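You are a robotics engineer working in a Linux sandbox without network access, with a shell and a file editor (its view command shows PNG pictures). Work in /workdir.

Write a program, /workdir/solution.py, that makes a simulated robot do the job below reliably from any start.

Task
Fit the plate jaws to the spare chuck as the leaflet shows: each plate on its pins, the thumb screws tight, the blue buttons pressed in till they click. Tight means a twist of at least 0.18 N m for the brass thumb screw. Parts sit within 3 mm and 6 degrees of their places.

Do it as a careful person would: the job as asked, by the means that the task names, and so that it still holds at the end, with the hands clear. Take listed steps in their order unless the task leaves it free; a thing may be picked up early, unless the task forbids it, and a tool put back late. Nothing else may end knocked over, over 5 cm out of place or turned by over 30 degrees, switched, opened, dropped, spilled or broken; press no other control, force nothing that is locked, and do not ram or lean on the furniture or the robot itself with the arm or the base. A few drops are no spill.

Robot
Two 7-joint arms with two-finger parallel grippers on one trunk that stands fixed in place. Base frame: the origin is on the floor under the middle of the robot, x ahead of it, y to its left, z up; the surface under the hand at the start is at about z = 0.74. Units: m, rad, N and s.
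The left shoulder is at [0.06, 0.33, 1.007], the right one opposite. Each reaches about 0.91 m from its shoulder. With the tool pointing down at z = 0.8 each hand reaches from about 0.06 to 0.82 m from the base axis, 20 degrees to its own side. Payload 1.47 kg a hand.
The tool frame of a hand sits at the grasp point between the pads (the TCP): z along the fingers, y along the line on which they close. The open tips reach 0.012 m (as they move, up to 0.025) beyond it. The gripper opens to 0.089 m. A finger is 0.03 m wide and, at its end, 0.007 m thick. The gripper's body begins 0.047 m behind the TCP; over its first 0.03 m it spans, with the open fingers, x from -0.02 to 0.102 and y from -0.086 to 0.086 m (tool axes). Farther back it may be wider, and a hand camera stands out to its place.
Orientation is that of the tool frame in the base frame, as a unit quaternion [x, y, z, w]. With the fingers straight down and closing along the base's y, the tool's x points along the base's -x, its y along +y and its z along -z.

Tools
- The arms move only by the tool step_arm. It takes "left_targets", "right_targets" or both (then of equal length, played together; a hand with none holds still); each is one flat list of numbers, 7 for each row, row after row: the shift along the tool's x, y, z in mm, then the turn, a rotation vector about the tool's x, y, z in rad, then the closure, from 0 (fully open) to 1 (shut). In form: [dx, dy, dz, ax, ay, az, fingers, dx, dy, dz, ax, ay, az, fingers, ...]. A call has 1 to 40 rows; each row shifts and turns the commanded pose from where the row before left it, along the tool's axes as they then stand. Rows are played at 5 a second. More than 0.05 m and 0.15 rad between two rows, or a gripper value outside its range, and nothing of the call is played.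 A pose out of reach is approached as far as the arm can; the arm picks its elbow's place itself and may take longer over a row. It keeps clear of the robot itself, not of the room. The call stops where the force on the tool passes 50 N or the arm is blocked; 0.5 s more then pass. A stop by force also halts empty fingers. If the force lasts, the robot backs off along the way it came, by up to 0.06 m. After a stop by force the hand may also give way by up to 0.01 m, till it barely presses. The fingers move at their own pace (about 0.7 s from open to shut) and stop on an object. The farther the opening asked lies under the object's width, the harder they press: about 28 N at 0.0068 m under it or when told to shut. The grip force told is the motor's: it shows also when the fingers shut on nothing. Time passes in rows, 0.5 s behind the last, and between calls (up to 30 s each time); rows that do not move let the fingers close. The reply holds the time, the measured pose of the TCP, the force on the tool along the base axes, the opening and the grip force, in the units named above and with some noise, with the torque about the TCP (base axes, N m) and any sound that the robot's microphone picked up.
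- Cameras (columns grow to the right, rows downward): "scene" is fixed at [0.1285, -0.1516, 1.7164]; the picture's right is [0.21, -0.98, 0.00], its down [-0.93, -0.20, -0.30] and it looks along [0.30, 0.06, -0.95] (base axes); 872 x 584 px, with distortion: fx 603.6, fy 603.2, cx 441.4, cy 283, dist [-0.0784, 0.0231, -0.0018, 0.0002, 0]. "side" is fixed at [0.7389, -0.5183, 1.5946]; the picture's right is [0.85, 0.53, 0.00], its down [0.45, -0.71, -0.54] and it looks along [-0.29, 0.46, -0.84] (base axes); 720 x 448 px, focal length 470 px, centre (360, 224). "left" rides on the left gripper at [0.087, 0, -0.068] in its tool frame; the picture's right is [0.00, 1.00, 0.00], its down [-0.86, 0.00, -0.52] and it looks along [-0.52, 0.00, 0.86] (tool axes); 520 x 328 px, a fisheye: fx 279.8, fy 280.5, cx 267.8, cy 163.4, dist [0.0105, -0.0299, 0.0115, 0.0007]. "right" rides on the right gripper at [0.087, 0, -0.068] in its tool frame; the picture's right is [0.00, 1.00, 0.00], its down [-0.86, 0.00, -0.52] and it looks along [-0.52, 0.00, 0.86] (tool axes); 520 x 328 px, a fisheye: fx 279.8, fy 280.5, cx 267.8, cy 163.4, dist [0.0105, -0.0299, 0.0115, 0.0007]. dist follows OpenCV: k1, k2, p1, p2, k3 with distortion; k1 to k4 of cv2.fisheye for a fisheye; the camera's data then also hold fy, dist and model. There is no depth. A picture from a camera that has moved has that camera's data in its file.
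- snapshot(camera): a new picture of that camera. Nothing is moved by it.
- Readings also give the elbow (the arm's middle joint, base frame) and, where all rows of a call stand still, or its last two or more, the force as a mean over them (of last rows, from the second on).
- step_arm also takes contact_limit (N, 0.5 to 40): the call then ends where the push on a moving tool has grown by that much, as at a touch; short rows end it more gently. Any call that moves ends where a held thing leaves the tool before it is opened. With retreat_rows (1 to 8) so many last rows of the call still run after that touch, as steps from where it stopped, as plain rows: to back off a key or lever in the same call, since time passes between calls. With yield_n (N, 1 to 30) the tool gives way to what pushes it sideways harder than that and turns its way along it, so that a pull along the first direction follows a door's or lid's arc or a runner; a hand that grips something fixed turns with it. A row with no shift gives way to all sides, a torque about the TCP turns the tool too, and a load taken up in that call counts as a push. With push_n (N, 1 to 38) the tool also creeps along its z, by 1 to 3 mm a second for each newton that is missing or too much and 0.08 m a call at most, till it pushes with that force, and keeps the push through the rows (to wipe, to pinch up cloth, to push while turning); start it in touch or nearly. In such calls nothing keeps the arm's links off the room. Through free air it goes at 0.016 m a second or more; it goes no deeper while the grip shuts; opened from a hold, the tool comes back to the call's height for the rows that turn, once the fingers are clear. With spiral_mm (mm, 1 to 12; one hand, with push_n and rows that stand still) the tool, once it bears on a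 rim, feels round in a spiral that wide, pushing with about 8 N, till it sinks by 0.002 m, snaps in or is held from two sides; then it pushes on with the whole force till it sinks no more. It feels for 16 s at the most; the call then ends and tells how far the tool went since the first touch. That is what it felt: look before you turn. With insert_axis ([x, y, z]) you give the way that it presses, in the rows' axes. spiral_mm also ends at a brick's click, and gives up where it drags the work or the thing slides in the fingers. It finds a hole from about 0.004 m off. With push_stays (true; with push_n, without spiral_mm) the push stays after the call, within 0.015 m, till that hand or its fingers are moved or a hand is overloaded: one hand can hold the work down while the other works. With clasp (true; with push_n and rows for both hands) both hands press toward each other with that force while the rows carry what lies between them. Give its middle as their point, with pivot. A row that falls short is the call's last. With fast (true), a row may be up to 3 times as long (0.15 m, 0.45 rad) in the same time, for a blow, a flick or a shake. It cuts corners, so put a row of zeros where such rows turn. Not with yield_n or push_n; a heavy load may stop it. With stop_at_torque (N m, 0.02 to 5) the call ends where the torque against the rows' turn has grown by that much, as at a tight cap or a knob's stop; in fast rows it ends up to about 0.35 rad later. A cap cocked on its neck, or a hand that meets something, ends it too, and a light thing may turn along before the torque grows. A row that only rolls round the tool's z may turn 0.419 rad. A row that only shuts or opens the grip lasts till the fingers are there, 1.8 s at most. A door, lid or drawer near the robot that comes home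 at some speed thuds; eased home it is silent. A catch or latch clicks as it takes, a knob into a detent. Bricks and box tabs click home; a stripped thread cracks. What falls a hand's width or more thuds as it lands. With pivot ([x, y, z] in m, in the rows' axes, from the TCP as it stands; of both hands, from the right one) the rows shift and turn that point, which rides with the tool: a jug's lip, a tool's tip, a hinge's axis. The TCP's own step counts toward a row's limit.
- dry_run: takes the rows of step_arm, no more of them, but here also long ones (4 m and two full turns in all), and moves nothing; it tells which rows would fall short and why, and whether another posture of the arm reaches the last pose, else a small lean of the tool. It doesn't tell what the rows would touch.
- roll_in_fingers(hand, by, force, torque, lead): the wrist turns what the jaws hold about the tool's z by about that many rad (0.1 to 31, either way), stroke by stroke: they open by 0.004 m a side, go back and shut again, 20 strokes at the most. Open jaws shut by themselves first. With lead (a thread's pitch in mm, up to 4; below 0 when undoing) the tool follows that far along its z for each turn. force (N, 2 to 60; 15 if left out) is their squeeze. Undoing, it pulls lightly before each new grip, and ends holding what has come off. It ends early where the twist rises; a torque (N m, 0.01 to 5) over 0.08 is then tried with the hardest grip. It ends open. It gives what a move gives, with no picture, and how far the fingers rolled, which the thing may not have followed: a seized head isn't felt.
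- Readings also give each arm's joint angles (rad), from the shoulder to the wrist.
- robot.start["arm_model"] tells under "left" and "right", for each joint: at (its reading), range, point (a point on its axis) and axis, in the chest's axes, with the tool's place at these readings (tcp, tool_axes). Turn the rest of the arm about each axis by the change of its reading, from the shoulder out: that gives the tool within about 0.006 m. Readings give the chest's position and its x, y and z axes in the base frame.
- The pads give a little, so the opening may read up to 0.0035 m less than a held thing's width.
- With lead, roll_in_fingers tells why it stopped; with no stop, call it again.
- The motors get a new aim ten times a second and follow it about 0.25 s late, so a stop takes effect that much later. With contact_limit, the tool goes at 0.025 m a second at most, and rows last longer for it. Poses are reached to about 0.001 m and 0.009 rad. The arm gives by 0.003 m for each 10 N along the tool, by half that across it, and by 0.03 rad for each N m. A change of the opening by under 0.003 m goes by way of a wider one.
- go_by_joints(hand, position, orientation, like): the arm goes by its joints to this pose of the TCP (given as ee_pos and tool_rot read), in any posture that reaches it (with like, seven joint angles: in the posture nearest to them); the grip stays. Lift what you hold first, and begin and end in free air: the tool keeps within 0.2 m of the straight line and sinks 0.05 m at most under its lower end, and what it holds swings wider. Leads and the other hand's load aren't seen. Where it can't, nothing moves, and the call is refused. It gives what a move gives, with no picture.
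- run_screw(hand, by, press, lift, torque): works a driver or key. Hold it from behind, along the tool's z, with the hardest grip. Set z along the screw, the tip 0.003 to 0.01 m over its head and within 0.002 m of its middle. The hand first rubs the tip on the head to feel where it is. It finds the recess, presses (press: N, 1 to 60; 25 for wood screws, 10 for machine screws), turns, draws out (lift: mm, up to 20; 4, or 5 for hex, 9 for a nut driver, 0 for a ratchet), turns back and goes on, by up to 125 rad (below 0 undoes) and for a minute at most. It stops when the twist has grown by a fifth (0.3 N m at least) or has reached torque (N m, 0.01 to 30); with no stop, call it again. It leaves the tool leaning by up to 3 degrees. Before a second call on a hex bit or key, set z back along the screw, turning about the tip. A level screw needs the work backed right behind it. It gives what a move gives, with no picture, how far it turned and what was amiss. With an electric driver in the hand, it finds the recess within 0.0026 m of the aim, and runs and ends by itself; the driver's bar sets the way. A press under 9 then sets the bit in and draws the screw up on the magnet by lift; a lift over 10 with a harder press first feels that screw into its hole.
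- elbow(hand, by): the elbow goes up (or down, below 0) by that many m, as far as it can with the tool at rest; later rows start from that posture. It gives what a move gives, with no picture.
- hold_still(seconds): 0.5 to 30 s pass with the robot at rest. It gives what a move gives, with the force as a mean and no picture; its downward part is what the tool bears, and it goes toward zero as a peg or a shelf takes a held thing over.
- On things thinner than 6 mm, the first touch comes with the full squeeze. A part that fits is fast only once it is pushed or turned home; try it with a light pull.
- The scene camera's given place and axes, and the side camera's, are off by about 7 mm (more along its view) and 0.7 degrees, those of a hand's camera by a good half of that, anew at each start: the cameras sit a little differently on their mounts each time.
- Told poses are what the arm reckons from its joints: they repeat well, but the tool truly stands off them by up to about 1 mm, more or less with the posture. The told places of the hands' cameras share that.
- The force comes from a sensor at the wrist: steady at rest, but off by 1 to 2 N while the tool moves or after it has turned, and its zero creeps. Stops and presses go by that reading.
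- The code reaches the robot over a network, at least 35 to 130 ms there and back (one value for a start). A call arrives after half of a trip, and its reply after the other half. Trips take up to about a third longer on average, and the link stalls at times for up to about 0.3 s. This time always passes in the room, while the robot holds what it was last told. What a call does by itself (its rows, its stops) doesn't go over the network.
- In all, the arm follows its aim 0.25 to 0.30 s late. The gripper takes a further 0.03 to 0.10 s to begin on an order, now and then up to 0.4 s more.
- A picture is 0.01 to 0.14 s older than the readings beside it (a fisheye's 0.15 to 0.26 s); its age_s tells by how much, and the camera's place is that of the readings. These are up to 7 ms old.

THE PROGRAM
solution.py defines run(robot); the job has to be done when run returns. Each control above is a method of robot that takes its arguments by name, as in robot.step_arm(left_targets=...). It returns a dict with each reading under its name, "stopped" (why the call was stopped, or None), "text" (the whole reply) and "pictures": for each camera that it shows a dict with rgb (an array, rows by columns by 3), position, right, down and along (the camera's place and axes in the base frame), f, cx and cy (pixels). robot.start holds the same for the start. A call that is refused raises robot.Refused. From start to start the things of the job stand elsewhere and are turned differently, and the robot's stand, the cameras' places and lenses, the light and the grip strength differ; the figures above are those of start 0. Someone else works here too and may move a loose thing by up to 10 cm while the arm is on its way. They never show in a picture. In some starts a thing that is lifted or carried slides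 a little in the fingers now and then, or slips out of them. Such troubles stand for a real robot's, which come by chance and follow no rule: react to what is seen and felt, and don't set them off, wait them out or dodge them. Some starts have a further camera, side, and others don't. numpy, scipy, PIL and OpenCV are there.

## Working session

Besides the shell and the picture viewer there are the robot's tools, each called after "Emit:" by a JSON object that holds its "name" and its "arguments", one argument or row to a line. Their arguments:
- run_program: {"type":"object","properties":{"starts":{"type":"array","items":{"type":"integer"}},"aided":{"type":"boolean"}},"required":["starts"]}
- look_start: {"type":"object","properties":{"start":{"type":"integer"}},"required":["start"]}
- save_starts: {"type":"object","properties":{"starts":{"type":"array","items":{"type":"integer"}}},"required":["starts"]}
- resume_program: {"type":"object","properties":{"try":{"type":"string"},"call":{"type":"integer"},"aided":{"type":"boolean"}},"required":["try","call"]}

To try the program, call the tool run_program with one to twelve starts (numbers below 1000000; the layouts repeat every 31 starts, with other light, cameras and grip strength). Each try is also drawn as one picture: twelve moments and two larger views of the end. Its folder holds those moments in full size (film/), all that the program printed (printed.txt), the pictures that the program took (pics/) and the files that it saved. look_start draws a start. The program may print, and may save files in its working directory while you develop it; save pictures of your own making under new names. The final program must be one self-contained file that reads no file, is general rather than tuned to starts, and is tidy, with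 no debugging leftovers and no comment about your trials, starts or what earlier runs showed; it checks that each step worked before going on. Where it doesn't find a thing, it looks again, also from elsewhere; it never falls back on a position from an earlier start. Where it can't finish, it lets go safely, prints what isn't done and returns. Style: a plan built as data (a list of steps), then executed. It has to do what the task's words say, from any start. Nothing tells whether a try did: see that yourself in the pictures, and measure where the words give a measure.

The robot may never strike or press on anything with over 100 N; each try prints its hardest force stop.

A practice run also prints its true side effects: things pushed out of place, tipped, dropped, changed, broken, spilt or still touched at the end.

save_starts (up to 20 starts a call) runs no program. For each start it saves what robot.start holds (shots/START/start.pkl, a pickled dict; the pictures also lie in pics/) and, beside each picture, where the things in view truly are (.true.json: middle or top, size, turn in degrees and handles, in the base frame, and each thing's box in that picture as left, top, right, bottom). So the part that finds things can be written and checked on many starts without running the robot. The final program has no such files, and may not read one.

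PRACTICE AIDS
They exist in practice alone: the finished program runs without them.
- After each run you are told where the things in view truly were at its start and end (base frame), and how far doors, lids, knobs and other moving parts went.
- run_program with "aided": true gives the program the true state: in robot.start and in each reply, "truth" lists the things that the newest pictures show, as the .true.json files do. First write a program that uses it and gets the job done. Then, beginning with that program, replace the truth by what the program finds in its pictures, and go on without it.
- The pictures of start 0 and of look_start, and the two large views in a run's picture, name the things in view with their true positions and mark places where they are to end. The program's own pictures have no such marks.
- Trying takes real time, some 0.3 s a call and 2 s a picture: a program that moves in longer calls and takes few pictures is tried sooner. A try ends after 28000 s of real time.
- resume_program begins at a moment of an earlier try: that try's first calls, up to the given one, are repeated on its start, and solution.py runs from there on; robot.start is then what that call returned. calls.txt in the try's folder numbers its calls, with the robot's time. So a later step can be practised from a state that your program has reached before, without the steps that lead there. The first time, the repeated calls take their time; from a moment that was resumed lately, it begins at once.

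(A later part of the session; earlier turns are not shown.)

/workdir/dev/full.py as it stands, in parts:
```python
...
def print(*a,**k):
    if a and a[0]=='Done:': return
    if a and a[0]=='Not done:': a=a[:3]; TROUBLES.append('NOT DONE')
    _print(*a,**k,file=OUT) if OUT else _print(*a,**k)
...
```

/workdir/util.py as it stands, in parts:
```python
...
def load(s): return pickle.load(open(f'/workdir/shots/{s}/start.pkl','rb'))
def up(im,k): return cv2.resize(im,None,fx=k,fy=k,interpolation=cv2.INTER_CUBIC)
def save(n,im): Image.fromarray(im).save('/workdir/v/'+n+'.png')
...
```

```bash
cd /workdir && ./build.sh && md5sum solution.py && cat src/f_plates.py && grep -n "shows_top" -A22 src/*.py | sed -n 1,5p; ls runs/043_start1006/pics | grep png | head -70 | tr '\n' ' '; sed -n 1,140p runs/043_start1006/calls.txt | awk '{printf "%s %s %s | ", $1,$2,substr($4,1,4)} END {print ""}'
```

```text
723d1bcd8d2dfecbf1645443a9b80357  solution.py
# ---------------------------------------------------------------- finding plates

def fit_plate(views, guess, within=4 * MM, firm=0.0):
    """The pose of the plate whose holes show near this guess, or None; firm holds its height and tilt."""
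    for within in (within, 1.5 * MM):
        matches = [(view, *view.match(holes_of(guess), within, guess[:3, :3])) for view in views]
        matches = [match for match in matches if len(match[1]) >= 2]
        shown = {hole for _, kept, _ in matches for hole in kept}
        if len(shown) < 3 or not shown & {3, 4}:
            return None

        def misses(x):
            holes = holes_of(guess @ nudge(x))[:, :3]
            return np.concatenate([(view.project(holes[kept]) - pixels).ravel() for view, kept, pixels in matches]
                                  + [x[2:5] * (firm + np.array([0, 0.01, 0.01]))])

        fit = least_squares(misses, np.zeros(6), loss="soft_l1", f_scale=0.3)
        guess = guess @ nudge(fit.x)
    return guess if np.quantile(np.abs(fit.fun), 0.7) < 1.0 else None


def plate_guesses(view):
    """Level poses that put a plate's holes on dots of the picture."""
    guesses = []
    for height in in_mm(12, 22, 30, 42, 60, 82):
        dots = view.hit(view.dots(), height)
        tree = cKDTree(dots)
        for i, j in tree.query_pairs(29 * MM):
            middle, along = (dots[i] + dots[j]) / 2, dots[j] - dots[i]
            if np.linalg.norm(along) > 22 * MM and tree.query(middle)[0] < 2 * MM:
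                for side in (-1, 1):
                    guess = pose(middle, turn((np.arctan2(along[1], along[0]) + side * np.pi / 2) * UP))
                    misses = tree.query(holes_of(guess)[:, :3])[0]
                    if misses[3:].min() < 7 * MM:
                        guesses.append((np.minimum(misses, 7 * MM).sum(), guess, view))
    return guesses


def find_plates(views, ground):
    found = []
    for _, guess, view in sorted((guess for view in views for guess in plate_guesses(view)), key=lambda g: g[0]):
        sight = unit(guess[:3, 3] - view.eye)
        if all(np.linalg.norm(np.cross(sight, plate[:3, 3] - view.eye)) > 15 * MM for plate in found):
            plate = fit_plate([view], guess, 7 * MM)
            if plate is not None and plate[2, 2] > 0.7 and -10 * MM < plate[2, 3] < 120 * MM:
                better = fit_plate(views, plate, 5 * MM)
                plate = plate if better is None else better
                outline = apply(plate, PLATE_OUTLINE)
                if np.quantile(outline[:, 2] - ground.height(outline), 0.15) > 3 * MM:
                    found.append(plate)
    return found


def shows_top(view, plate):
    """Whether this face of a plate has the two dark grooves; its underside has none."""
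    angles, aside = np.linspace(-35, 35, 30)[:, None] * DEG, np.linspace(-3, 3, 25) * MM
    depths = []
    for radii in np.add.outer(PLATE_GROOVES, aside):
        points = np.stack(np.broadcast_arrays(radii * np.cos(angles) - JAW_RADIUS, radii * np.sin(angles), 0), axis=-1)
        pixels = view.project(apply(plate, points))
        shown = view.inside(pixels).all(axis=1) & (sample(view.fingers(), pixels).max(axis=1) == 0)
        gray = sample(view.gray, pixels)[shown]
        beside = np.minimum(gray[:, :6].max(axis=1), gray[:, -6:].max(axis=1))
        depths += list(1 - gray[:, 8:17].min(axis=1) / (beside + 1))
    return np.median(depths or 0) > 0.055


def register(view, holes):
    """Correct a view's poses by the known holes that it shows."""
    for within in (3 * MM, 1.5 * MM):
        kept, pixels = view.match(holes, within)
        if len(kept) < 2:
            return

        def change(x):
            about = pose(view.tool[:3, 3])
            return about @ nudge(x) @ inverse(about)

        def misses(x):
            off = view.project(holes[kept, :3], change(x) @ view.camera) - pixels
            return np.r_[off.ravel(), x[:3] * 0.15, x[3:] * 0.06]

        correction = change(least_squares(misses, np.zeros(6), loss="soft_l1", f_scale=0.3).x)
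        view.camera, view.tool = correction @ view.camera, correction @ view.tool


src/f_plates.py:54:def shows_top(view, plate):
src/f_plates.py-55-    """Whether this face of a plate has the two dark grooves; its underside has none."""
src/f_plates.py-56-    angles, aside = np.linspace(-35, 35, 30)[:, None] * DEG, np.linspace(-3, 3, 25) * MM
src/f_plates.py-57-    depths = []
src/f_plates.py-58-    for radii in np.add.outer(PLATE_GROOVES, aside):
000_left.png 000_right.png 000_scene.png 000_side.png 005_right.png 008_right.png 010_right.png 012_right.png 015_right.png 017_right.png 020_right.png 022_right.png 026_left.png 029_left.png 031_left.png 034_left.png 036_left.png 038_left.png 042_right.png 054_right.png 056_right.png 059_right.png 068_right.png 075_right.png 082_right.png 084_right.png 090_right.png 097_right.png 103_left.png 129_left.png 131_left.png 140_left.png 145_left.png 152_left.png 154_left.png 162_left.png 165_left.png 171_left.png 174_left.png 182_left.png 187_left.png 193_left.png 195_left.png 200_left.png 204_left.png 208_left.png 217_left.png 219_left.png 222_right.png 228_right.png 235_right.png 237_right.png 240_right.png 245_right.png 253_right.png 255_right.png 257_right.png 262_right.png 270_right.png 272_right.png 274_right.png 276_right.png 282_right.png 289_right.png 291_right.png 303_right.png 306_right.png 317_right.png 321_right.png 332_right.png 1 3.4 go_b | 2 6.8 go_b | 3 10.7 step | 4 10.8 snap | 5 12.5 step | 6 12.6 snap | 7 14.7 step | 8 14.8 snap | 9 17.1 step | 10 17.2 snap | 11 21.1 step | 12 21.2 snap | 13 23.2 step | 14 23.4 snap | 15 27.0 step | 16 27.1 snap | 17 29.2 step | 18 29.3 snap | 19 34.3 step | 20 37.7 step | 21 37.8 snap | 22 40.5 step | 23 40.5 snap | 24 44.6 step | 25 44.7 snap | 26 48.8 step | 27 48.9 snap | 28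 50.8 step | 29 50.9 snap | 30 53.2 step | 31 53.3 snap | 32 67.6 step | 33 70.7 step | 34 70.8 snap | 35 73.7 step | 36 74.7 step | 37 76.3 step | 38 80.4 step | 39 82.6 step | 40 83.7 step | 41 85.3 step | 42 87.4 step | 43 87.5 snap | 44 91.7 step | 45 91.8 snap | 46 95.7 step | 47 95.8 snap | 48 98.8 step | 49 100.3 go_b | 50 107.2 step | 51 108.5 elbo | 52 109.9 step | 53 111.0 elbo | 54 112.0 step | 55 112.1 snap | 56 114.9 step | 57 116.4 step | 58 118.0 step | 59 122.3 step | 60 122.4 snap | 61 123.7 step | 62 125.3 step | 63 128.4 step | 64 129.4 step | 65 131.0 step | 66 131.1 snap | 67 135.5 step | 68 135.6 snap | 69 138.7 step | 70 139.7 step | 71 141.3 step | 72 144.0 step | 73 144.1 snap | 74 145.4 step | 75 147.1 step | 76 149.4 step | 77 150.4 step | 78 152.1 step | 79 152.1 snap | 80 155.8 step | 81 156.8 step | 82 158.8 go_b | 83 161.6 step | 84 161.7 snap | 85 164.6 step | 86 166.1 step | 87 167.8 step | 88 172.5 step | 89 174.2 step | 90 175.2 step | 91 179.2 step | 92 182.2 step | 93 183.5 step | 94 184.7 step | 95 186.3 step | 96 189.5 step | 97 192.4 step | 98 194.1 step | 99 195.3 step | 100 197.0 step | 101 202.9 step | 102 211.6 step | 103 213.4 step | 104 216.3 step | 105 216.4 snap | 106 217.7 step | 107 217.8 snap | 108 218.9 step | 109 221.3 step | 110 222.3 step | 111 223.3 step | 112 225.2 step | 113 226.2 step | 114 227.8 step | 115 227.9 snap | 116 229.5 step | 117 231.1 go_b | 118 237.2 step | 119 237.3 snap | 120 240.2 step | 121 241.7 step | 122 243.4 step | 123 249.9 step | 124 251.5 step | 125 251.6 snap | 126 252.9 step | 127 253.0 snap | 128 254.1 step | 129 256.6 step | 130 257.6 step | 131 258.6 step | 132 259.6 step | 133 260.7 step | 134 262.3 step | 135 262.4 snap | 136 269.0 step | 137 269.1 snap | 138 272.0 step | 139 273.5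 step | 140 275.4 step | 
```

Emit:
{"name": "save_starts", "arguments": {
  "starts": [1006,1000]
}}

```text
shots/1006: start.pkl, pics/000_scene.true.json, pics/000_right.true.json, pics/000_left.true.json, pics/000_side.true.json
shots/1000: start.pkl, pics/000_scene.true.json, pics/000_right.true.json, pics/000_left.true.json, pics/000_side.true.json
```

```bash
cd /workdir && python - <<'EOF'
import json,glob
for s in (1006,1000):
    T=json.load(open(f'shots/{s}/pics/000_scene.true.json'))
    T=T['things'] if isinstance(T,dict) else T
    print(s,[(t['centre'],t.get('tilt')) for t in T if 'plate' in t['name']])
import cv2,numpy as np
from util import *
ims=[cv2.cvtColor(cv2.imread(f'runs/043_start1006/pics/{n}.png'),cv2.COLOR_BGR2RGB) for n in ('103_left','129_left','131_left','145_left')]
ims=[up(i,1.5) if False else cv2.resize(i,None,fx=1.4,fy=1.4,interpolation=cv2.INTER_CUBIC) for i in ims]
save('a',np.vstack([np.hstack(ims[:2]),np.hstack(ims[2:])]))
EOF
```

```text
1006 [([0.523, 0.222, 0.765], 0), ([0.671, 0.222, 0.765], 0), ([0.523, 0.129, 0.765], 0), ([0.671, 0.129, 0.765], 0)]
1000 [([0.323, 0.223, 0.765], 0), ([0.471, 0.223, 0.765], 0), ([0.323, 0.13, 0.765], 0), ([0.471, 0.13, 0.765], 0)]
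```

View /workdir/v/a.png

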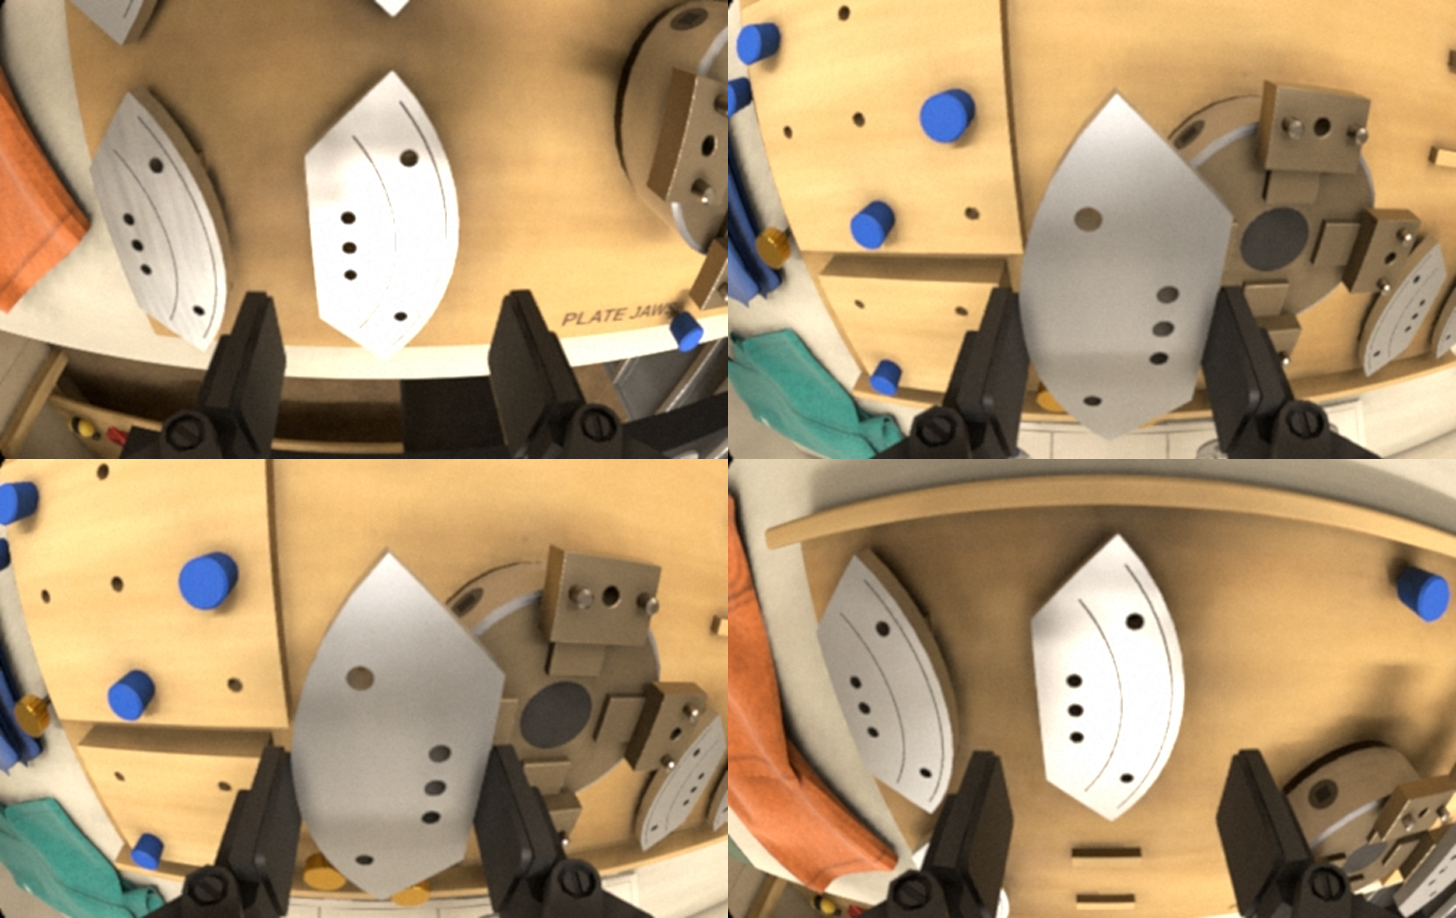

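```bash
cd /workdir && cat src/b_view.py | sed -n 1,140p; cat runs/043_start1006/pics/103_left.json; ls runs | tr '\n' ' '; du -sh runs
```

```text
# ---------------------------------------------------------------- pictures

class View:
    """A picture of a hand's fisheye camera, with the poses of the camera and of the tool."""

    def __init__(self, picture, camera, tool):
        self.rgb = np.asarray(picture["rgb"])
        self.gray = self.rgb.astype(np.float32).mean(axis=2)
        self.focal = np.array([picture["f"], picture["fy"]])
        self.centre = np.array([picture["cx"], picture["cy"]])
        self.dist = np.asarray(picture["dist"], float)
        self.camera, self.tool = camera, tool
        self.gap, self.wood = FULL_GAP, np.zeros(2)
        self.cache = {}

    @property
    def eye(self):
        return self.camera[:3, 3]

    def spread(self, angle):
        t, k = np.minimum(angle * angle, 2.5), self.dist
        return 1 + t * (k[0] + t * (k[1] + t * (k[2] + t * k[3])))

    def project(self, points, camera=None):
        camera = self.camera if camera is None else camera
        q = (np.asarray(points) - camera[:3, 3]) @ camera[:3, :3]
        r = np.hypot(q[..., 0], q[..., 1]) + 1e-12
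        angle = np.arctan2(r, q[..., 2])
        return q[..., :2] * (angle * self.spread(angle) / r)[..., None] * self.focal + self.centre

    def ray(self, pixels):
        xy = (np.asarray(pixels, float) - self.centre) / self.focal
        r = np.hypot(xy[..., 0], xy[..., 1]) + 1e-12
        angle = r
        for _ in range(6):
            angle = r / self.spread(angle)
        q = np.concatenate([xy * (np.sin(angle) / r)[..., None], np.cos(angle)[..., None]], axis=-1)
        return q @ self.camera[:3, :3].T

    def hit(self, pixels, height):
        """Where the pixels' rays meet the level plane at this height."""
        ray = self.ray(pixels)
        return self.eye + ray * ((height - self.eye[2]) / np.minimum(ray[..., 2], -1e-3))[..., None]

    def inside(self, pixels, border=3):
        rows, columns = self.gray.shape
        return np.all((pixels > border) & (pixels < [columns - 1 - border, rows - 1 - border]), axis=-1)

    def shift(self, by):
        self.camera, self.tool = shifted(self.camera, by), shifted(self.tool, by)

    def hues(self):
        """How much yellower and how much redder than the kit's wood each pixel is."""
        if "hues" not in self.cache:
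            log = np.log(cv2.GaussianBlur(self.rgb.astype(np.float32), (0, 0), 0.6) + 6)
            self.cache["hues"] = np.stack([log[..., 1] - log[..., 2], log[..., 0] - log[..., 1]], axis=-1)
        return np.moveaxis(self.cache["hues"] - self.wood.astype(np.float32), -1, 0)

    def tint(self, kind):
        """From 0 to 1: how much each pixel has the colour of this kind of part."""
        if kind not in self.cache:
            yellow, red = self.hues()
            if kind is SCREW:
                self.cache[kind] = ramp(yellow, 0.12, 0.42) * ramp(red - 0.2 * yellow, 0.35, 0.2)
            else:
                self.cache[kind] = ramp(yellow, -0.5, -0.85) * ramp(np.abs(red - 0.7 * yellow), 0.55, 0.35)
        return self.cache[kind]

    def votes(self, kind, places):
        """From 0 to 1: how much each place shows a lone patch of this kind's colour and size."""
        pixels = self.project(places)
        size = kind.radius * self.focal[0] / np.linalg.norm(places - self.eye, axis=1)
        sums = cv2.integral(self.tint(kind))

        def box(half):
            ends = [np.clip(np.round(pixels + 0.5 + sign * half[:, None]), 0, self.gray.shape[::-1]).astype(int)
                    for sign in (-1, 1)]
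            (x0, y0), (x1, y1) = ends[0].T, ends[1].T
            return np.array([sums[y1, x1] + sums[y0, x0] - sums[y0, x1] - sums[y1, x0], (x1 - x0) * (y1 - y0) + 1e-3])

        inner, outer = box(0.75 * size), box(1.8 * size) - box(1.2 * size)
        return np.clip(inner[0] / inner[1] - 1.5 * outer[0] / (outer[1] + 1), 0, 1) * self.inside(pixels)

    def fingers(self):
        """Mask of the pixels that the hand's own fingers cover."""
        if "fingers" not in self.cache:
            mask = np.zeros(self.gray.shape, np.uint8)
            for side in (-1, 1):
                rings = finger_rings(self.gap) * [1, side, 1]
                for pair in zip(rings, rings[1:]):
                    pixels = self.project(apply(self.tool, np.vstack(pair)))
                    cv2.fillConvexPoly(mask, cv2.convexHull(np.round(pixels).astype(np.int32)), 1)
            self.cache["fingers"] = cv2.dilate(mask, np.ones((5, 5), np.uint8)).astype(np.float32)
        return self.cache["fingers"]

    def dots(self):
        """Pixels of small dark round spots."""
        if "dots" not in self.cache:
            gray = cv2.GaussianBlur(self.gray, (0, 0), 0.6)
            ground = cv2.morphologyEx(gray, cv2.MORPH_CLOSE, cv2.getStructuringElement(cv2.MORPH_ELLIPSE, (23, 23)))
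            depth = (ground - gray) / (ground + 8)
            found = []
            for level in (0.5, 0.3):
                _, _, stats, centres = cv2.connectedComponentsWithStats((depth > level).astype(np.uint8))
                for (_, _, w, h, area), centre in zip(stats[1:], centres[1:]):
                    if (4 <= area <= 400 and max(w, h) <= 2.6 * min(w, h) and area >= 0.55 * w * h
                            and all(np.hypot(*(centre - other)) > 3 for other in found)):
                        found.append(centre)
            self.cache["dots"] = np.array(found).reshape(-1, 2)
        return self.cache["dots"]

    def patches(self, kind, least=60, most=4000):
        """Pixels of the middles of the patches of so many pixels that have the colour of this kind of part."""
        _, _, stats, centres = cv2.connectedComponentsWithStats((self.tint(kind) > 0.35).astype(np.uint8))
        return centres[1:][(stats[1:, 4] >= least) & (stats[1:, 4] < most)]

    def rim(self, centre, radius, R=np.eye(3), reach=1.6 * MM):
        """Pixel of the middle of a hole's rim near this place, or None if no clean rim shows."""
        ring = circle(24)
        terms = np.c_[ring, np.ones(len(ring))]
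        radii = radius + np.linspace(-reach, reach, 33)
        for _ in range(3):
            pixels = self.project(centre + (ring @ R[:, :2].T)[:, None] * radii[:, None])
            if not self.inside(pixels, 1).all():
                return None
            gray = sample(self.gray, pixels)
            slope = cv2.GaussianBlur(np.gradient(gray, axis=1), (0, 0), 1.5, sigmaY=0.01)
            near = np.abs(np.arange(len(radii)) - slope.argmax(axis=1)[:, None]) < 9
            weight = np.clip(slope - 0.5 * slope.max(axis=1, keepdims=True), 0, None) * near
            edge = (weight * radii).sum(axis=1) / (weight.sum(axis=1) + 1e-9)
            trust = np.ones(len(ring))
            for _ in range(4):
                fit = np.linalg.lstsq(terms * trust[:, None], edge * trust, rcond=None)[0]
                miss = terms @ fit - edge
                trust = 1 / np.sqrt(1 + (miss / (0.15 * MM)) ** 2)
            centre = centre + R[:, :2] @ fit[:2]
        pixel_size = np.linalg.norm(centre - self.eye) / self.focal[0]
        clean = (np.quantile(np.abs(miss), 0.7) < 0.12 * MM + 0.2 * pixel_size
                 and -0.4 * MM - 0.6 * pixel_size < fit[2] - radius < 0.4 * MM + 0.3 * pixel_size
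                 and np.median(gray[:, 2] / (gray[:, -1] + 1)) < 0.85)
{"position": [0.6099, 0.1287, 0.8995], "right": [0.003, -1.0, -0.0024], "down": [-0.8529, -0.0038, 0.522], "along": [-0.522, 0.0005, -0.8529], "f": 279.8, "cx": 267.8, "cy": 163.4, "fy": 280.5, "dist": [0.0105, -0.0299, 0.0115, 0.0007], "model": "fisheye", "age_s": 0.232}003_start0 004_start0 005_start0 006_start0 007_start0 008_start0 009_start1 010_start1 011_start1 012_start1 013_start1 014_start1 015_start1 016_start1 017_start1 018_start1 019_start1 020_start1 021_start1 022_start1 023_start0 023_start2 023_start35 023_start6 024_start103 024_start143 024_start175 024_start207 024_start242 024_start275 024_start293 024_start324 024_start363 024_start38 024_start402 024_start71 025_start1 026_start0 026_start11 026_start5 027_start5 028_start5 029_start0 029_start1 029_start11 029_start14 029_start38 029_start5 030_start5 031_start5 032_start5 033_start5 034_start0 034_start1 034_start11 034_start14 034_start38 034_start5 035_start1 035_start11 035_start14 035_start36 035_start42 035_start5 036_start11 036_start14 036_start15 036_start28 036_start30 036_start5 037_start0 037_start19 037_start20 037_start21 037_start27 037_start8 038_start31 038_start37 038_start40 038_start41 038_start50 038_start57 039_start37 039_start44 039_start47 039_start56 039_start60 039_start69 040_start32 040_start33 040_start34 040_start43 040_start47 040_start66 041_start48 041_start49 041_start53 041_start54 041_start55 041_start78 042_start4 042_start46 042_start59 042_start61 042_start67 042_start79 043_start1000 043_start1001 043_start1002 043_start1003 043_start1004 043_start1005 043_start1006 043_start1007 043_start1008 043_start1009 043_start1010 043_start1011 044_start1006 045_start1006 6.4G	runs
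```

```bash
cd /workdir && cat runs/043_start1000/printed.txt | cut -c1-150; ls runs/043_start1000/pics | grep png | tr '\n' ' ' | cut -c1-2500
```

```text
Done: find the board
Done: find the plates, screws and buttons
Done: stand awkward screws and buttons in the racks
Done: set a plate on the pins of the right jaw
Done: set a plate on the pins of the left jaw
Done: set a plate on the pins of the far jaw
Done: set a plate on the pins of the near jaw
Done: set a thumb screw into the right plate
Done: set a thumb screw into the left plate
set a thumb screw into the far plate: the thumb screw does not show where it should be
Done: set a thumb screw into the far plate
set a thumb screw into the near plate: the thumb screw does not show where it should be
set a thumb screw into the near plate: the thumb screw does not show where it should be
set a thumb screw into the near plate: no thumb screw can be gripped where it lies
set a plate on the pins of the near jaw: no plate is to be seen
set a plate on the pins of the near jaw: no plate is to be seen
set a plate on the pins of the near jaw: no plate is to be seen
set a plate on the pins of the near jaw: no plate is to be seen
set a plate on the pins of the near jaw: no plate is to be seen
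set a plate on the pins of the near jaw: no plate is to be seen
set a plate on the pins of the near jaw: no plate is to be seen
Not done:
  set a plate on the pins of the near jaw
  set a thumb screw into the near plate
  run down the thumb screw of the right plate
  run down the thumb screw of the left plate
  run down the thumb screw of the far plate
  run down the thumb screw of the near plate
  tighten the thumb screw of the right plate
  tighten the thumb screw of the left plate
  tighten the thumb screw of the far plate
  tighten the thumb screw of the near plate
  set button 1 into the far plate
  press button 1 of the far plate till it clicks
  set button 2 into the far plate
  press button 2 of the far plate till it clicks
  set button 1 into the right plate
  press button 1 of the right plate till it clicks
  set button 2 into the right plate
  press button 2 of the right plate till it clicks
  set button 1 into the left plate
  press button 1 of the left plate till it clicks
  set button 2 into the left plate
  press button 2 of the left plate till it clicks
  set button 1 into the near plate
  press button 1 of the near plate till it clicks
  set button 2 into the near plate
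  press button 2 of the near plate till it clicks
  look the work over
  take the hands clear
000_left.png 000_right.png 000_scene.png 000_side.png 005_right.png 008_right.png 010_right.png 012_right.png 015_right.png 017_right.png 023_right.png 026_right.png 028_right.png 032_left.png 035_left.png 037_left.png 040_left.png 042_left.png 044_left.png 051_right.png 062_right.png 065_right.png 067_right.png 072_right.png 079_right.png 084_right.png 087_right.png 097_right.png 1000_left.png 1002_left.png 1009_left.png 100_right.png 1011_left.png 1017_right.png 1019_right.png 1021_right.png 1023_right.png 1025_right.png 1027_right.png 102_right.png 1030_right.png 1034_right.png 1036_right.png 1039_left.png 1041_left.png 1043_left.png 1047_left.png 1049_left.png 1051_left.png 1056_right.png 1058_right.png 1062_right.png 1066_right.png 1068_right.png 1070_right.png 1078_left.png 107_right.png 1080_left.png 1083_left.png 1085_left.png 1090_left.png 1094_left.png 117_right.png 125_right.png 128_right.png 138_right.png 144_right.png 150_right.png 155_right.png 161_right.png 169_right.png 171_right.png 176_right.png 182_right.png 185_left.png 192_left.png 194_left.png 202_left.png 204_left.png 211_left.png 213_left.png 221_left.png 224_left.png 230_left.png 232_left.png 241_left.png 243_left.png 250_left.png 252_left.png 256_left.png 260_left.png 264_left.png 273_left.png 275_left.png 280_right.png 286_right.png 301_right.png 303_right.png 306_right.png 311_right.png 318_right.png 320_right.png 322_right.png 325_right.png 327_right.png 329_right.png 332_right.png 334_right.png 339_right.png 347_right.png 349_right.png 351_right.png 355_right.png 357_right.png 359_right.png 363_right.png 365_right.png 369_right.png 374_right.png 382_right.png 384_right.png 386_right.png 388_right.png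 391_right.png 393_right.png 395_right.png 399_left.png 401_left.png 403_left.png 405_left.png 407_left.png 410_right.png 412_right.png 415_right.png 418_right.png 420_right.png 423_left.png 425_left.png 427_left.png 429_left.png 431_left.png 433_left.png 436_left.png 438_left.png 442_left.png 449_right.png 451_right.png 453_right.png 455_right.png 457_right.png 459_right.png 461_right.png 466_right.png 468_right.png 473_left.png 475_left.png 477_left.png 479_left.png 481_left.png 483_left.png 489_right.png 491_right.png 495_right.png 499_right.png 501_right.png 503_right.png 511_left.png 514_left.png 516_left.png 518_left.png 523_left.png 525_left.png 531_right.png 533_right.png 535_right.png 537_right.png 543_right.png 545_right.png 547_right.png 549_right.png 551_right.png 554_l
```

```bash
cd /workdir && python - <<'EOF'
import cv2,numpy as np
from util import *
ns=['339_right','347_right','349_right','351_right','363_right','369_right','374_right','382_right','384_right']
ims=[]
for n in ns:
    i=cv2.cvtColor(cv2.imread(f'runs/043_start1000/pics/{n}.png'),cv2.COLOR_BGR2RGB).copy()
    cv2.putText(i,n,(5,15),0,0.5,(255,0,0),1); ims.append(i)
save('a',np.vstack([np.hstack(ims[k:k+3]) for k in (0,3,6)]))
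EOF
sed -n 225,330p runs/043_start1000/calls.txt | awk '{printf "%s %s %s | ", $1,$2,substr($4,1,4)} END {print ""}'
```

```text
225 436.3 step | 226 436.4 snap | 227 437.4 step | 228 439.3 step | 229 440.3 step | 230 440.3 snap | 231 441.4 step | 232 443.8 step | 233 444.8 step | 234 445.8 step | 235 448.0 step | 236 449.4 step | 237 451.0 step | 238 451.0 snap | 239 454.9 step | 240 455.0 snap | 241 457.0 step | 242 458.5 go_b | 243 461.7 step | 244 464.3 step | 245 464.4 snap | 246 467.2 step | 247 468.4 step | 248 470.2 step | 249 472.8 step | 250 472.9 snap | 251 474.1 step | 252 476.1 step | 253 477.1 step | 254 479.1 step | 255 480.1 step | 256 482.2 step | 257 483.2 step | 258 485.3 step | 259 486.3 step | 260 488.7 step | 261 490.1 step | 262 491.3 step | 263 492.3 step | 264 493.9 step | 265 493.9 snap | 266 496.8 step | 267 496.9 snap | 268 500.1 step | 269 500.2 snap | 270 503.2 step | 271 504.2 step | 272 506.0 step | 273 509.8 step | 274 509.9 snap | 275 511.1 step | 276 513.5 step | 277 515.5 step | 278 516.9 step | 279 517.9 step | 280 519.5 step | 281 519.5 snap | 282 522.7 step | 283 522.7 snap | 284 526.3 step | 285 526.4 snap | 286 530.0 step | 287 530.1 snap | 288 533.8 step | 289 533.8 snap | 290 537.5 step | 291 537.6 snap | 292 539.2 step | 293 542.9 step | 294 542.9 snap | 295 546.5 step | 296 546.6 snap | 297 549.4 step | 298 550.4 step | 299 552.0 step | 300 556.3 step | 301 556.3 snap | 302 557.6 step | 303 560.0 step | 304 562.2 step | 305 563.4 step | 306 564.4 step | 307 566.0 step | 308 566.0 snap | 309 569.2 step | 310 569.2 snap | 311 574.7 step | 312 574.7 snap | 313 576.2 step | 314 578.1 go_b | 315 581.2 step | 316 581.2 snap | 317 584.9 step | 318 585.0 snap | 319 588.7 step | 320 588.7 snap | 321 590.2 step | 322 593.8 step | 323 593.9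 snap | 324 597.5 step | 325 597.6 snap | 326 602.2 step | 327 603.4 step | 328 604.4 step | 329 604.4 snap | 330 607.2 step | 
```

View /workdir/v/a.png

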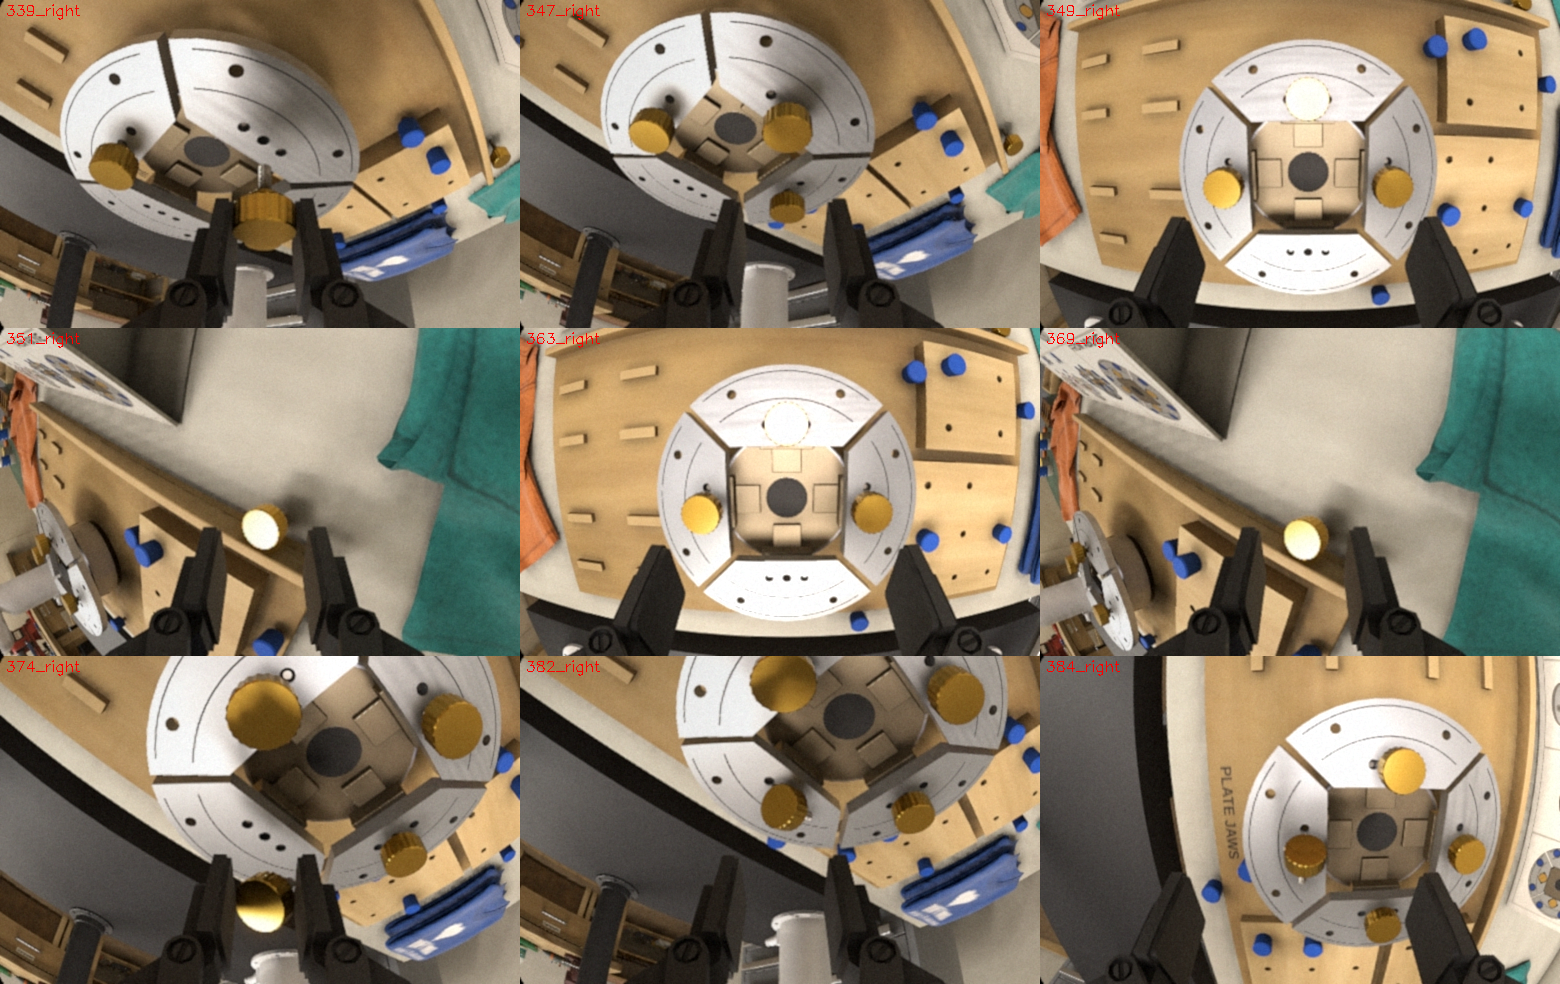

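```bash
cd /workdir && python - <<'EOF'
import cv2,numpy as np,json
from util import *
def crop(n,cx,cy,h=70,k=3.6):
    i=cv2.cvtColor(cv2.imread(f'runs/043_start1000/pics/{n}.png'),cv2.COLOR_BGR2RGB)
    i=cv2.copyMakeBorder(i,h,h,h,h,0)[cy:cy+2*h,cx:cx+2*h]
    i=cv2.resize(i,None,fx=k,fy=k,interpolation=cv2.INTER_CUBIC).copy(); cv2.putText(i,n,(5,15),0,0.5,(255,0,0),1); return i
a=[crop('369_right',265,215),crop('374_right',262,235),crop('382_right',265,150)]
b=[crop('384_right',265,200),crop('386_right',260,200),crop('388_right',260,200)]
save('a',np.vstack([np.hstack(a),np.hstack(b)]))
for n in ('369','374','382'): print(open(f'runs/043_start1000/pics/{n}_right.json').read()[:200])
EOF
sed -n 330,420p runs/043_start1000/calls.txt | awk '{printf "%s %s %s | ", $1,$2,substr($4,1,4)} END {print ""}'; cat src/e_parts.py | sed -n 1,110p
```

```text
{"position": [0.6477, -0.3124, 0.9161], "right": [0.2656, -0.8371, -0.4783], "down": [-0.9185, -0.3704, 0.1381], "along": [-0.2927, 0.4026, -0.8673], "f": 279.8, "cx": 267.8, "cy": 163.4, "fy": 280.5,
{"position": [0.4107, 0.0629, 0.9366], "right": [0.7047, -0.7095, -0.0054], "down": [-0.5354, -0.5366, 0.6522], "along": [-0.4656, -0.4568, -0.758], "f": 279.8, "cx": 267.8, "cy": 163.4, "fy": 280.5, 
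{"position": [0.415, 0.0668, 0.95], "right": [0.7047, -0.7094, -0.0081], "down": [-0.4747, -0.4799, 0.7378], "along": [-0.5273, -0.516, -0.675], "f": 279.8, "cx": 267.8, "cy": 163.4, "fy": 280.5, "dis
330 607.2 step | 331 608.6 step | 332 610.4 step | 333 615.7 step | 334 615.7 snap | 335 617.0 step | 336 619.3 step | 337 621.1 step | 338 622.5 step | 339 623.5 step | 340 625.1 step | 341 625.1 snap | 342 627.9 step | 343 627.9 snap | 344 631.6 step | 345 631.6 snap | 346 635.4 step | 347 635.4 snap | 348 636.7 step | 349 640.4 step | 350 640.4 snap | 351 644.2 step | 352 644.3 snap | 353 649.8 step | 354 649.8 snap | 355 653.6 step | 356 656.8 step | 357 656.9 snap | 358 660.6 step | 359 660.7 snap | 360 664.4 step | 361 664.5 snap | 362 668.2 step | 363 668.2 snap | 364 673.8 step | 365 673.8 snap | 366 678.1 step | 367 681.1 step | 368 681.2 snap | 369 684.9 step | 370 684.9 snap | 371 687.6 step | 372 690.7 step | 373 690.7 snap | 374 694.3 step | 375 694.4 snap | 376 699.9 step | 377 699.9 snap | 378 703.6 step | 379 707.1 step | 380 707.1 snap | 381 710.6 step | 382 710.7 snap | 383 716.3 step | 384 716.4 snap | 385 722.6 step | 386 722.7 snap | 387 726.4 step | 388 726.5 snap | 389 730.2 step | 390 730.3 snap | 391 733.1 step | 392 733.1 snap | 393 736.5 step | 394 736.5 snap | 395 737.6 step | 396 739.3 go_b | 397 742.8 step | 398 742.8 snap | 399 744.7 step | 400 746.4 go_b | 401 749.6 step | 402 750.6 step | 403 752.3 go_b | 404 755.7 step | 405 755.8 snap | 406 757.5 step | 407 757.5 snap | 408 759.6 step | 409 759.7 snap | 410 761.8 step | 411 761.8 snap | 412 765.5 step | 413 765.6 snap | 414 767.5 step | 415 767.5 snap | 416 771.3 step | 417 771.3 snap | 418 772.4 step | 419 774.2 go_b | 420 776.0 step | 
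# ---------------------------------------------------------------- finding screws and buttons

OUTLINE_NORMALS = circle(48)[:25]
SPOKES = 32


def off_outline(sections, centres, axes, eyes, rays):
    """By how much each ray passes outside the part's outline; poses along the first axis, rays along the second."""
    end_on = axes @ rays.T
    side_on = np.sqrt(np.maximum(1 - end_on ** 2, 1e-8))
    offsets = eyes - centres[:, None]
    offsets = offsets - (offsets * rays).sum(axis=-1, keepdims=True) * rays
    along = (offsets * axes[:, None]).sum(axis=-1) / side_on
    beside = np.sqrt(np.maximum((offsets ** 2).sum(axis=-1) - along ** 2, 0))
    cos, sin = OUTLINE_NORMALS.T
    lengthwise = side_on[..., None] * cos
    round_about = np.sqrt(1 - lengthwise ** 2)
    reach = along[..., None] * cos + beside[..., None] * sin
    extents = [np.maximum(t0 * lengthwise + r0 * round_about, t1 * lengthwise + r1 * round_about)
               for t0, t1, r0, r1 in sections]
    return np.min([(reach - extent).max(axis=-1) for extent in extents], axis=0)


def coloured(kind):
    """The sections that have the part's colour: all but the steel shank."""
    return kind.looks, *kind.sections[1:-1]


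def outlines(kind):
    """The outlines that show as edges: of the coloured body, and of either face of the head."""
    t0, t1, r0, r1 = kind.looks
    return coloured(kind), [(t0, t0, r0, r0)], [(t1, t1, r1, r1)]


def edges_in(view, part, which, within=None, held=False):
    """Edge points near one of the part's outlines, or else where its colour ends: eye, ray, weight, which."""
    kind, sections = part.kind, outlines(part.kind)[which]
    middle = part.at(sections[0][0]) if which else part.centre
    sight = middle - view.eye
    pixel_size = np.linalg.norm(sight) / view.focal[0]
    radii = np.arange(3 * MM, kind.radius + 9 * MM, pixel_size / 3)
    spokes = circle(SPOKES) @ across(unit(sight))
    points = middle + spokes[:, None] * radii[:, None]
    pixels = view.project(points)
    colours = cv2.remap(view.rgb.astype(np.float32), *pixels.astype(np.float32).transpose(2, 0, 1), cv2.INTER_CUBIC)
    steps = np.linalg.norm(cv2.GaussianBlur(np.gradient(colours, axis=1), (0, 0), 1.5, sigmaY=0.01), axis=2) * 3
    tint, index = sample(view.tint(kind), pixels), np.arange(len(radii))
    beyond = tint[:, np.minimum(index + 6, index[-1])]
    before = np.max([tint[:, np.maximum(index - back, 0)] for back in (3, 6, 9)], axis=0)
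    likely = np.sqrt(steps) * (beyond if which else 1 - beyond)
    if within:
        rays = unit(points[:, ::6] - view.eye).reshape(-1, 3)
        off = off_outline(sections, part.centre[None], part.axis[None], view.eye, rays).reshape(len(spokes), -1)
        off = np.array([np.interp(radii, radii[::6], row, right=1) for row in off])
        likely *= (0.4 + 0.6 * before) * np.exp(-0.5 * (off / within) ** 2)
    else:
        likely *= before
    likely[:, 1:-1] *= (steps[:, 1:-1] >= steps[:, :-2]) & (steps[:, 1:-1] >= steps[:, 2:])
    likely[:, [0, -1]] = 0
    rows, best = np.arange(len(spokes)), likely.argmax(axis=1)
    ends, pixels = points[rows, best], pixels[rows, best]
    keep = (likely[rows, best] > 1.1) & view.inside(pixels) & (held | (sample(view.fingers(), pixels) == 0))
    rays = unit(ends - view.eye)
    if which:
        keep &= off_outline(coloured(kind), part.centre[None], part.axis[None], view.eye, rays)[0] < -3 * pixel_size
    trust = ramp(likely[rows, best], 0, 3) / (0.2 * MM + 0.3 * pixel_size)
    return np.c_[np.tile(view.eye, (len(rays), 1)), rays, trust, np.full(len(rays), which)][keep]


def fit_outline(kind, centres, axes, edges, rounds=8, firm=(0.02, 0.02, 0.3)):
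    """Fit several poses to the edges at once; firm holds them near their start (per mm aside and up, per rad)."""
    def moved(x):
        return centres + x[:, :3] * MM, unit(axes + (x[:, None, 3:] @ sideways)[:, 0] * 0.1)

    def misses(x):
        poses = moved(x)
        return np.hstack([off_outline(sections, *poses, own[:, :3], own[:, 3:6]) * own[:, 6]
                          for sections, own in groups if len(own)])

    groups = [(sections, edges[edges[:, 7] == which]) for which, sections in enumerate(outlines(kind))]
    sideways, x = across(axes), np.zeros((len(axes), 5))
    stiffness = np.repeat([firm[0], firm[1], firm[2] * 0.1], [2, 1, 2]) ** 2
    for scale in np.geomspace(3, 1, rounds):
        miss = misses(x)
        J = np.stack([(misses(x + step) - miss) / 0.1 for step in 0.1 * np.eye(5)], axis=-1)
        weighted = np.swapaxes(J / (1 + (miss / scale) ** 2)[..., None], 1, 2)
        normal = weighted @ J + np.diag(stiffness + 0.3)
        x -= np.clip(np.linalg.solve(normal, weighted @ miss[..., None] + (stiffness * x)[..., None])[..., 0], -3, 3)
    return *moved(x), 1 / (1 + misses(x) ** 2)


def shank_shown(views, part):
    """How clearly a steel shank shows where this pose puts it, from 0 up."""
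    t0, t1, radius, _ = part.kind.sections[-1]
    contrasts = []
    for view in views:
        line = np.array([part.at(t) for t in np.linspace(t0 + 2 * MM, t1 - MM, 6)])
        rays = unit(line - view.eye)
        behind = rays[0] @ part.axis > 0
        shown = off_outline(coloured(part.kind), part.centre[None], part.axis[None], view.eye, rays)[0] > MM
        sideways = unit(np.cross(rays, part.axis))
        pixels = view.project(line[:, None] + sideways[:, None] * (np.array([-2, -0.6, 0, 0.6, 2]) * radius)[:, None])
        keep = (shown | ~behind) & view.inside(pixels).all(axis=1) & (sample(view.fingers(), pixels).max(axis=1) == 0)
        colours = np.stack([np.log(sample(view.gray, pixels) + 10),
                            *(2 * sample(hue, pixels) for hue in view.hues())], axis=-1)
        steps = np.linalg.norm(colours[:, 1:4, None] - colours[:, None, [0, 4]], axis=-1).min(axis=2).max(axis=1)
        contrasts += list((np.minimum(steps, 0.6) - sample(view.tint(part.kind), pixels[:, 2]) * 0.3 - 0.2)[keep])
    return np.sum(contrasts) / (len(contrasts) + 6)
```

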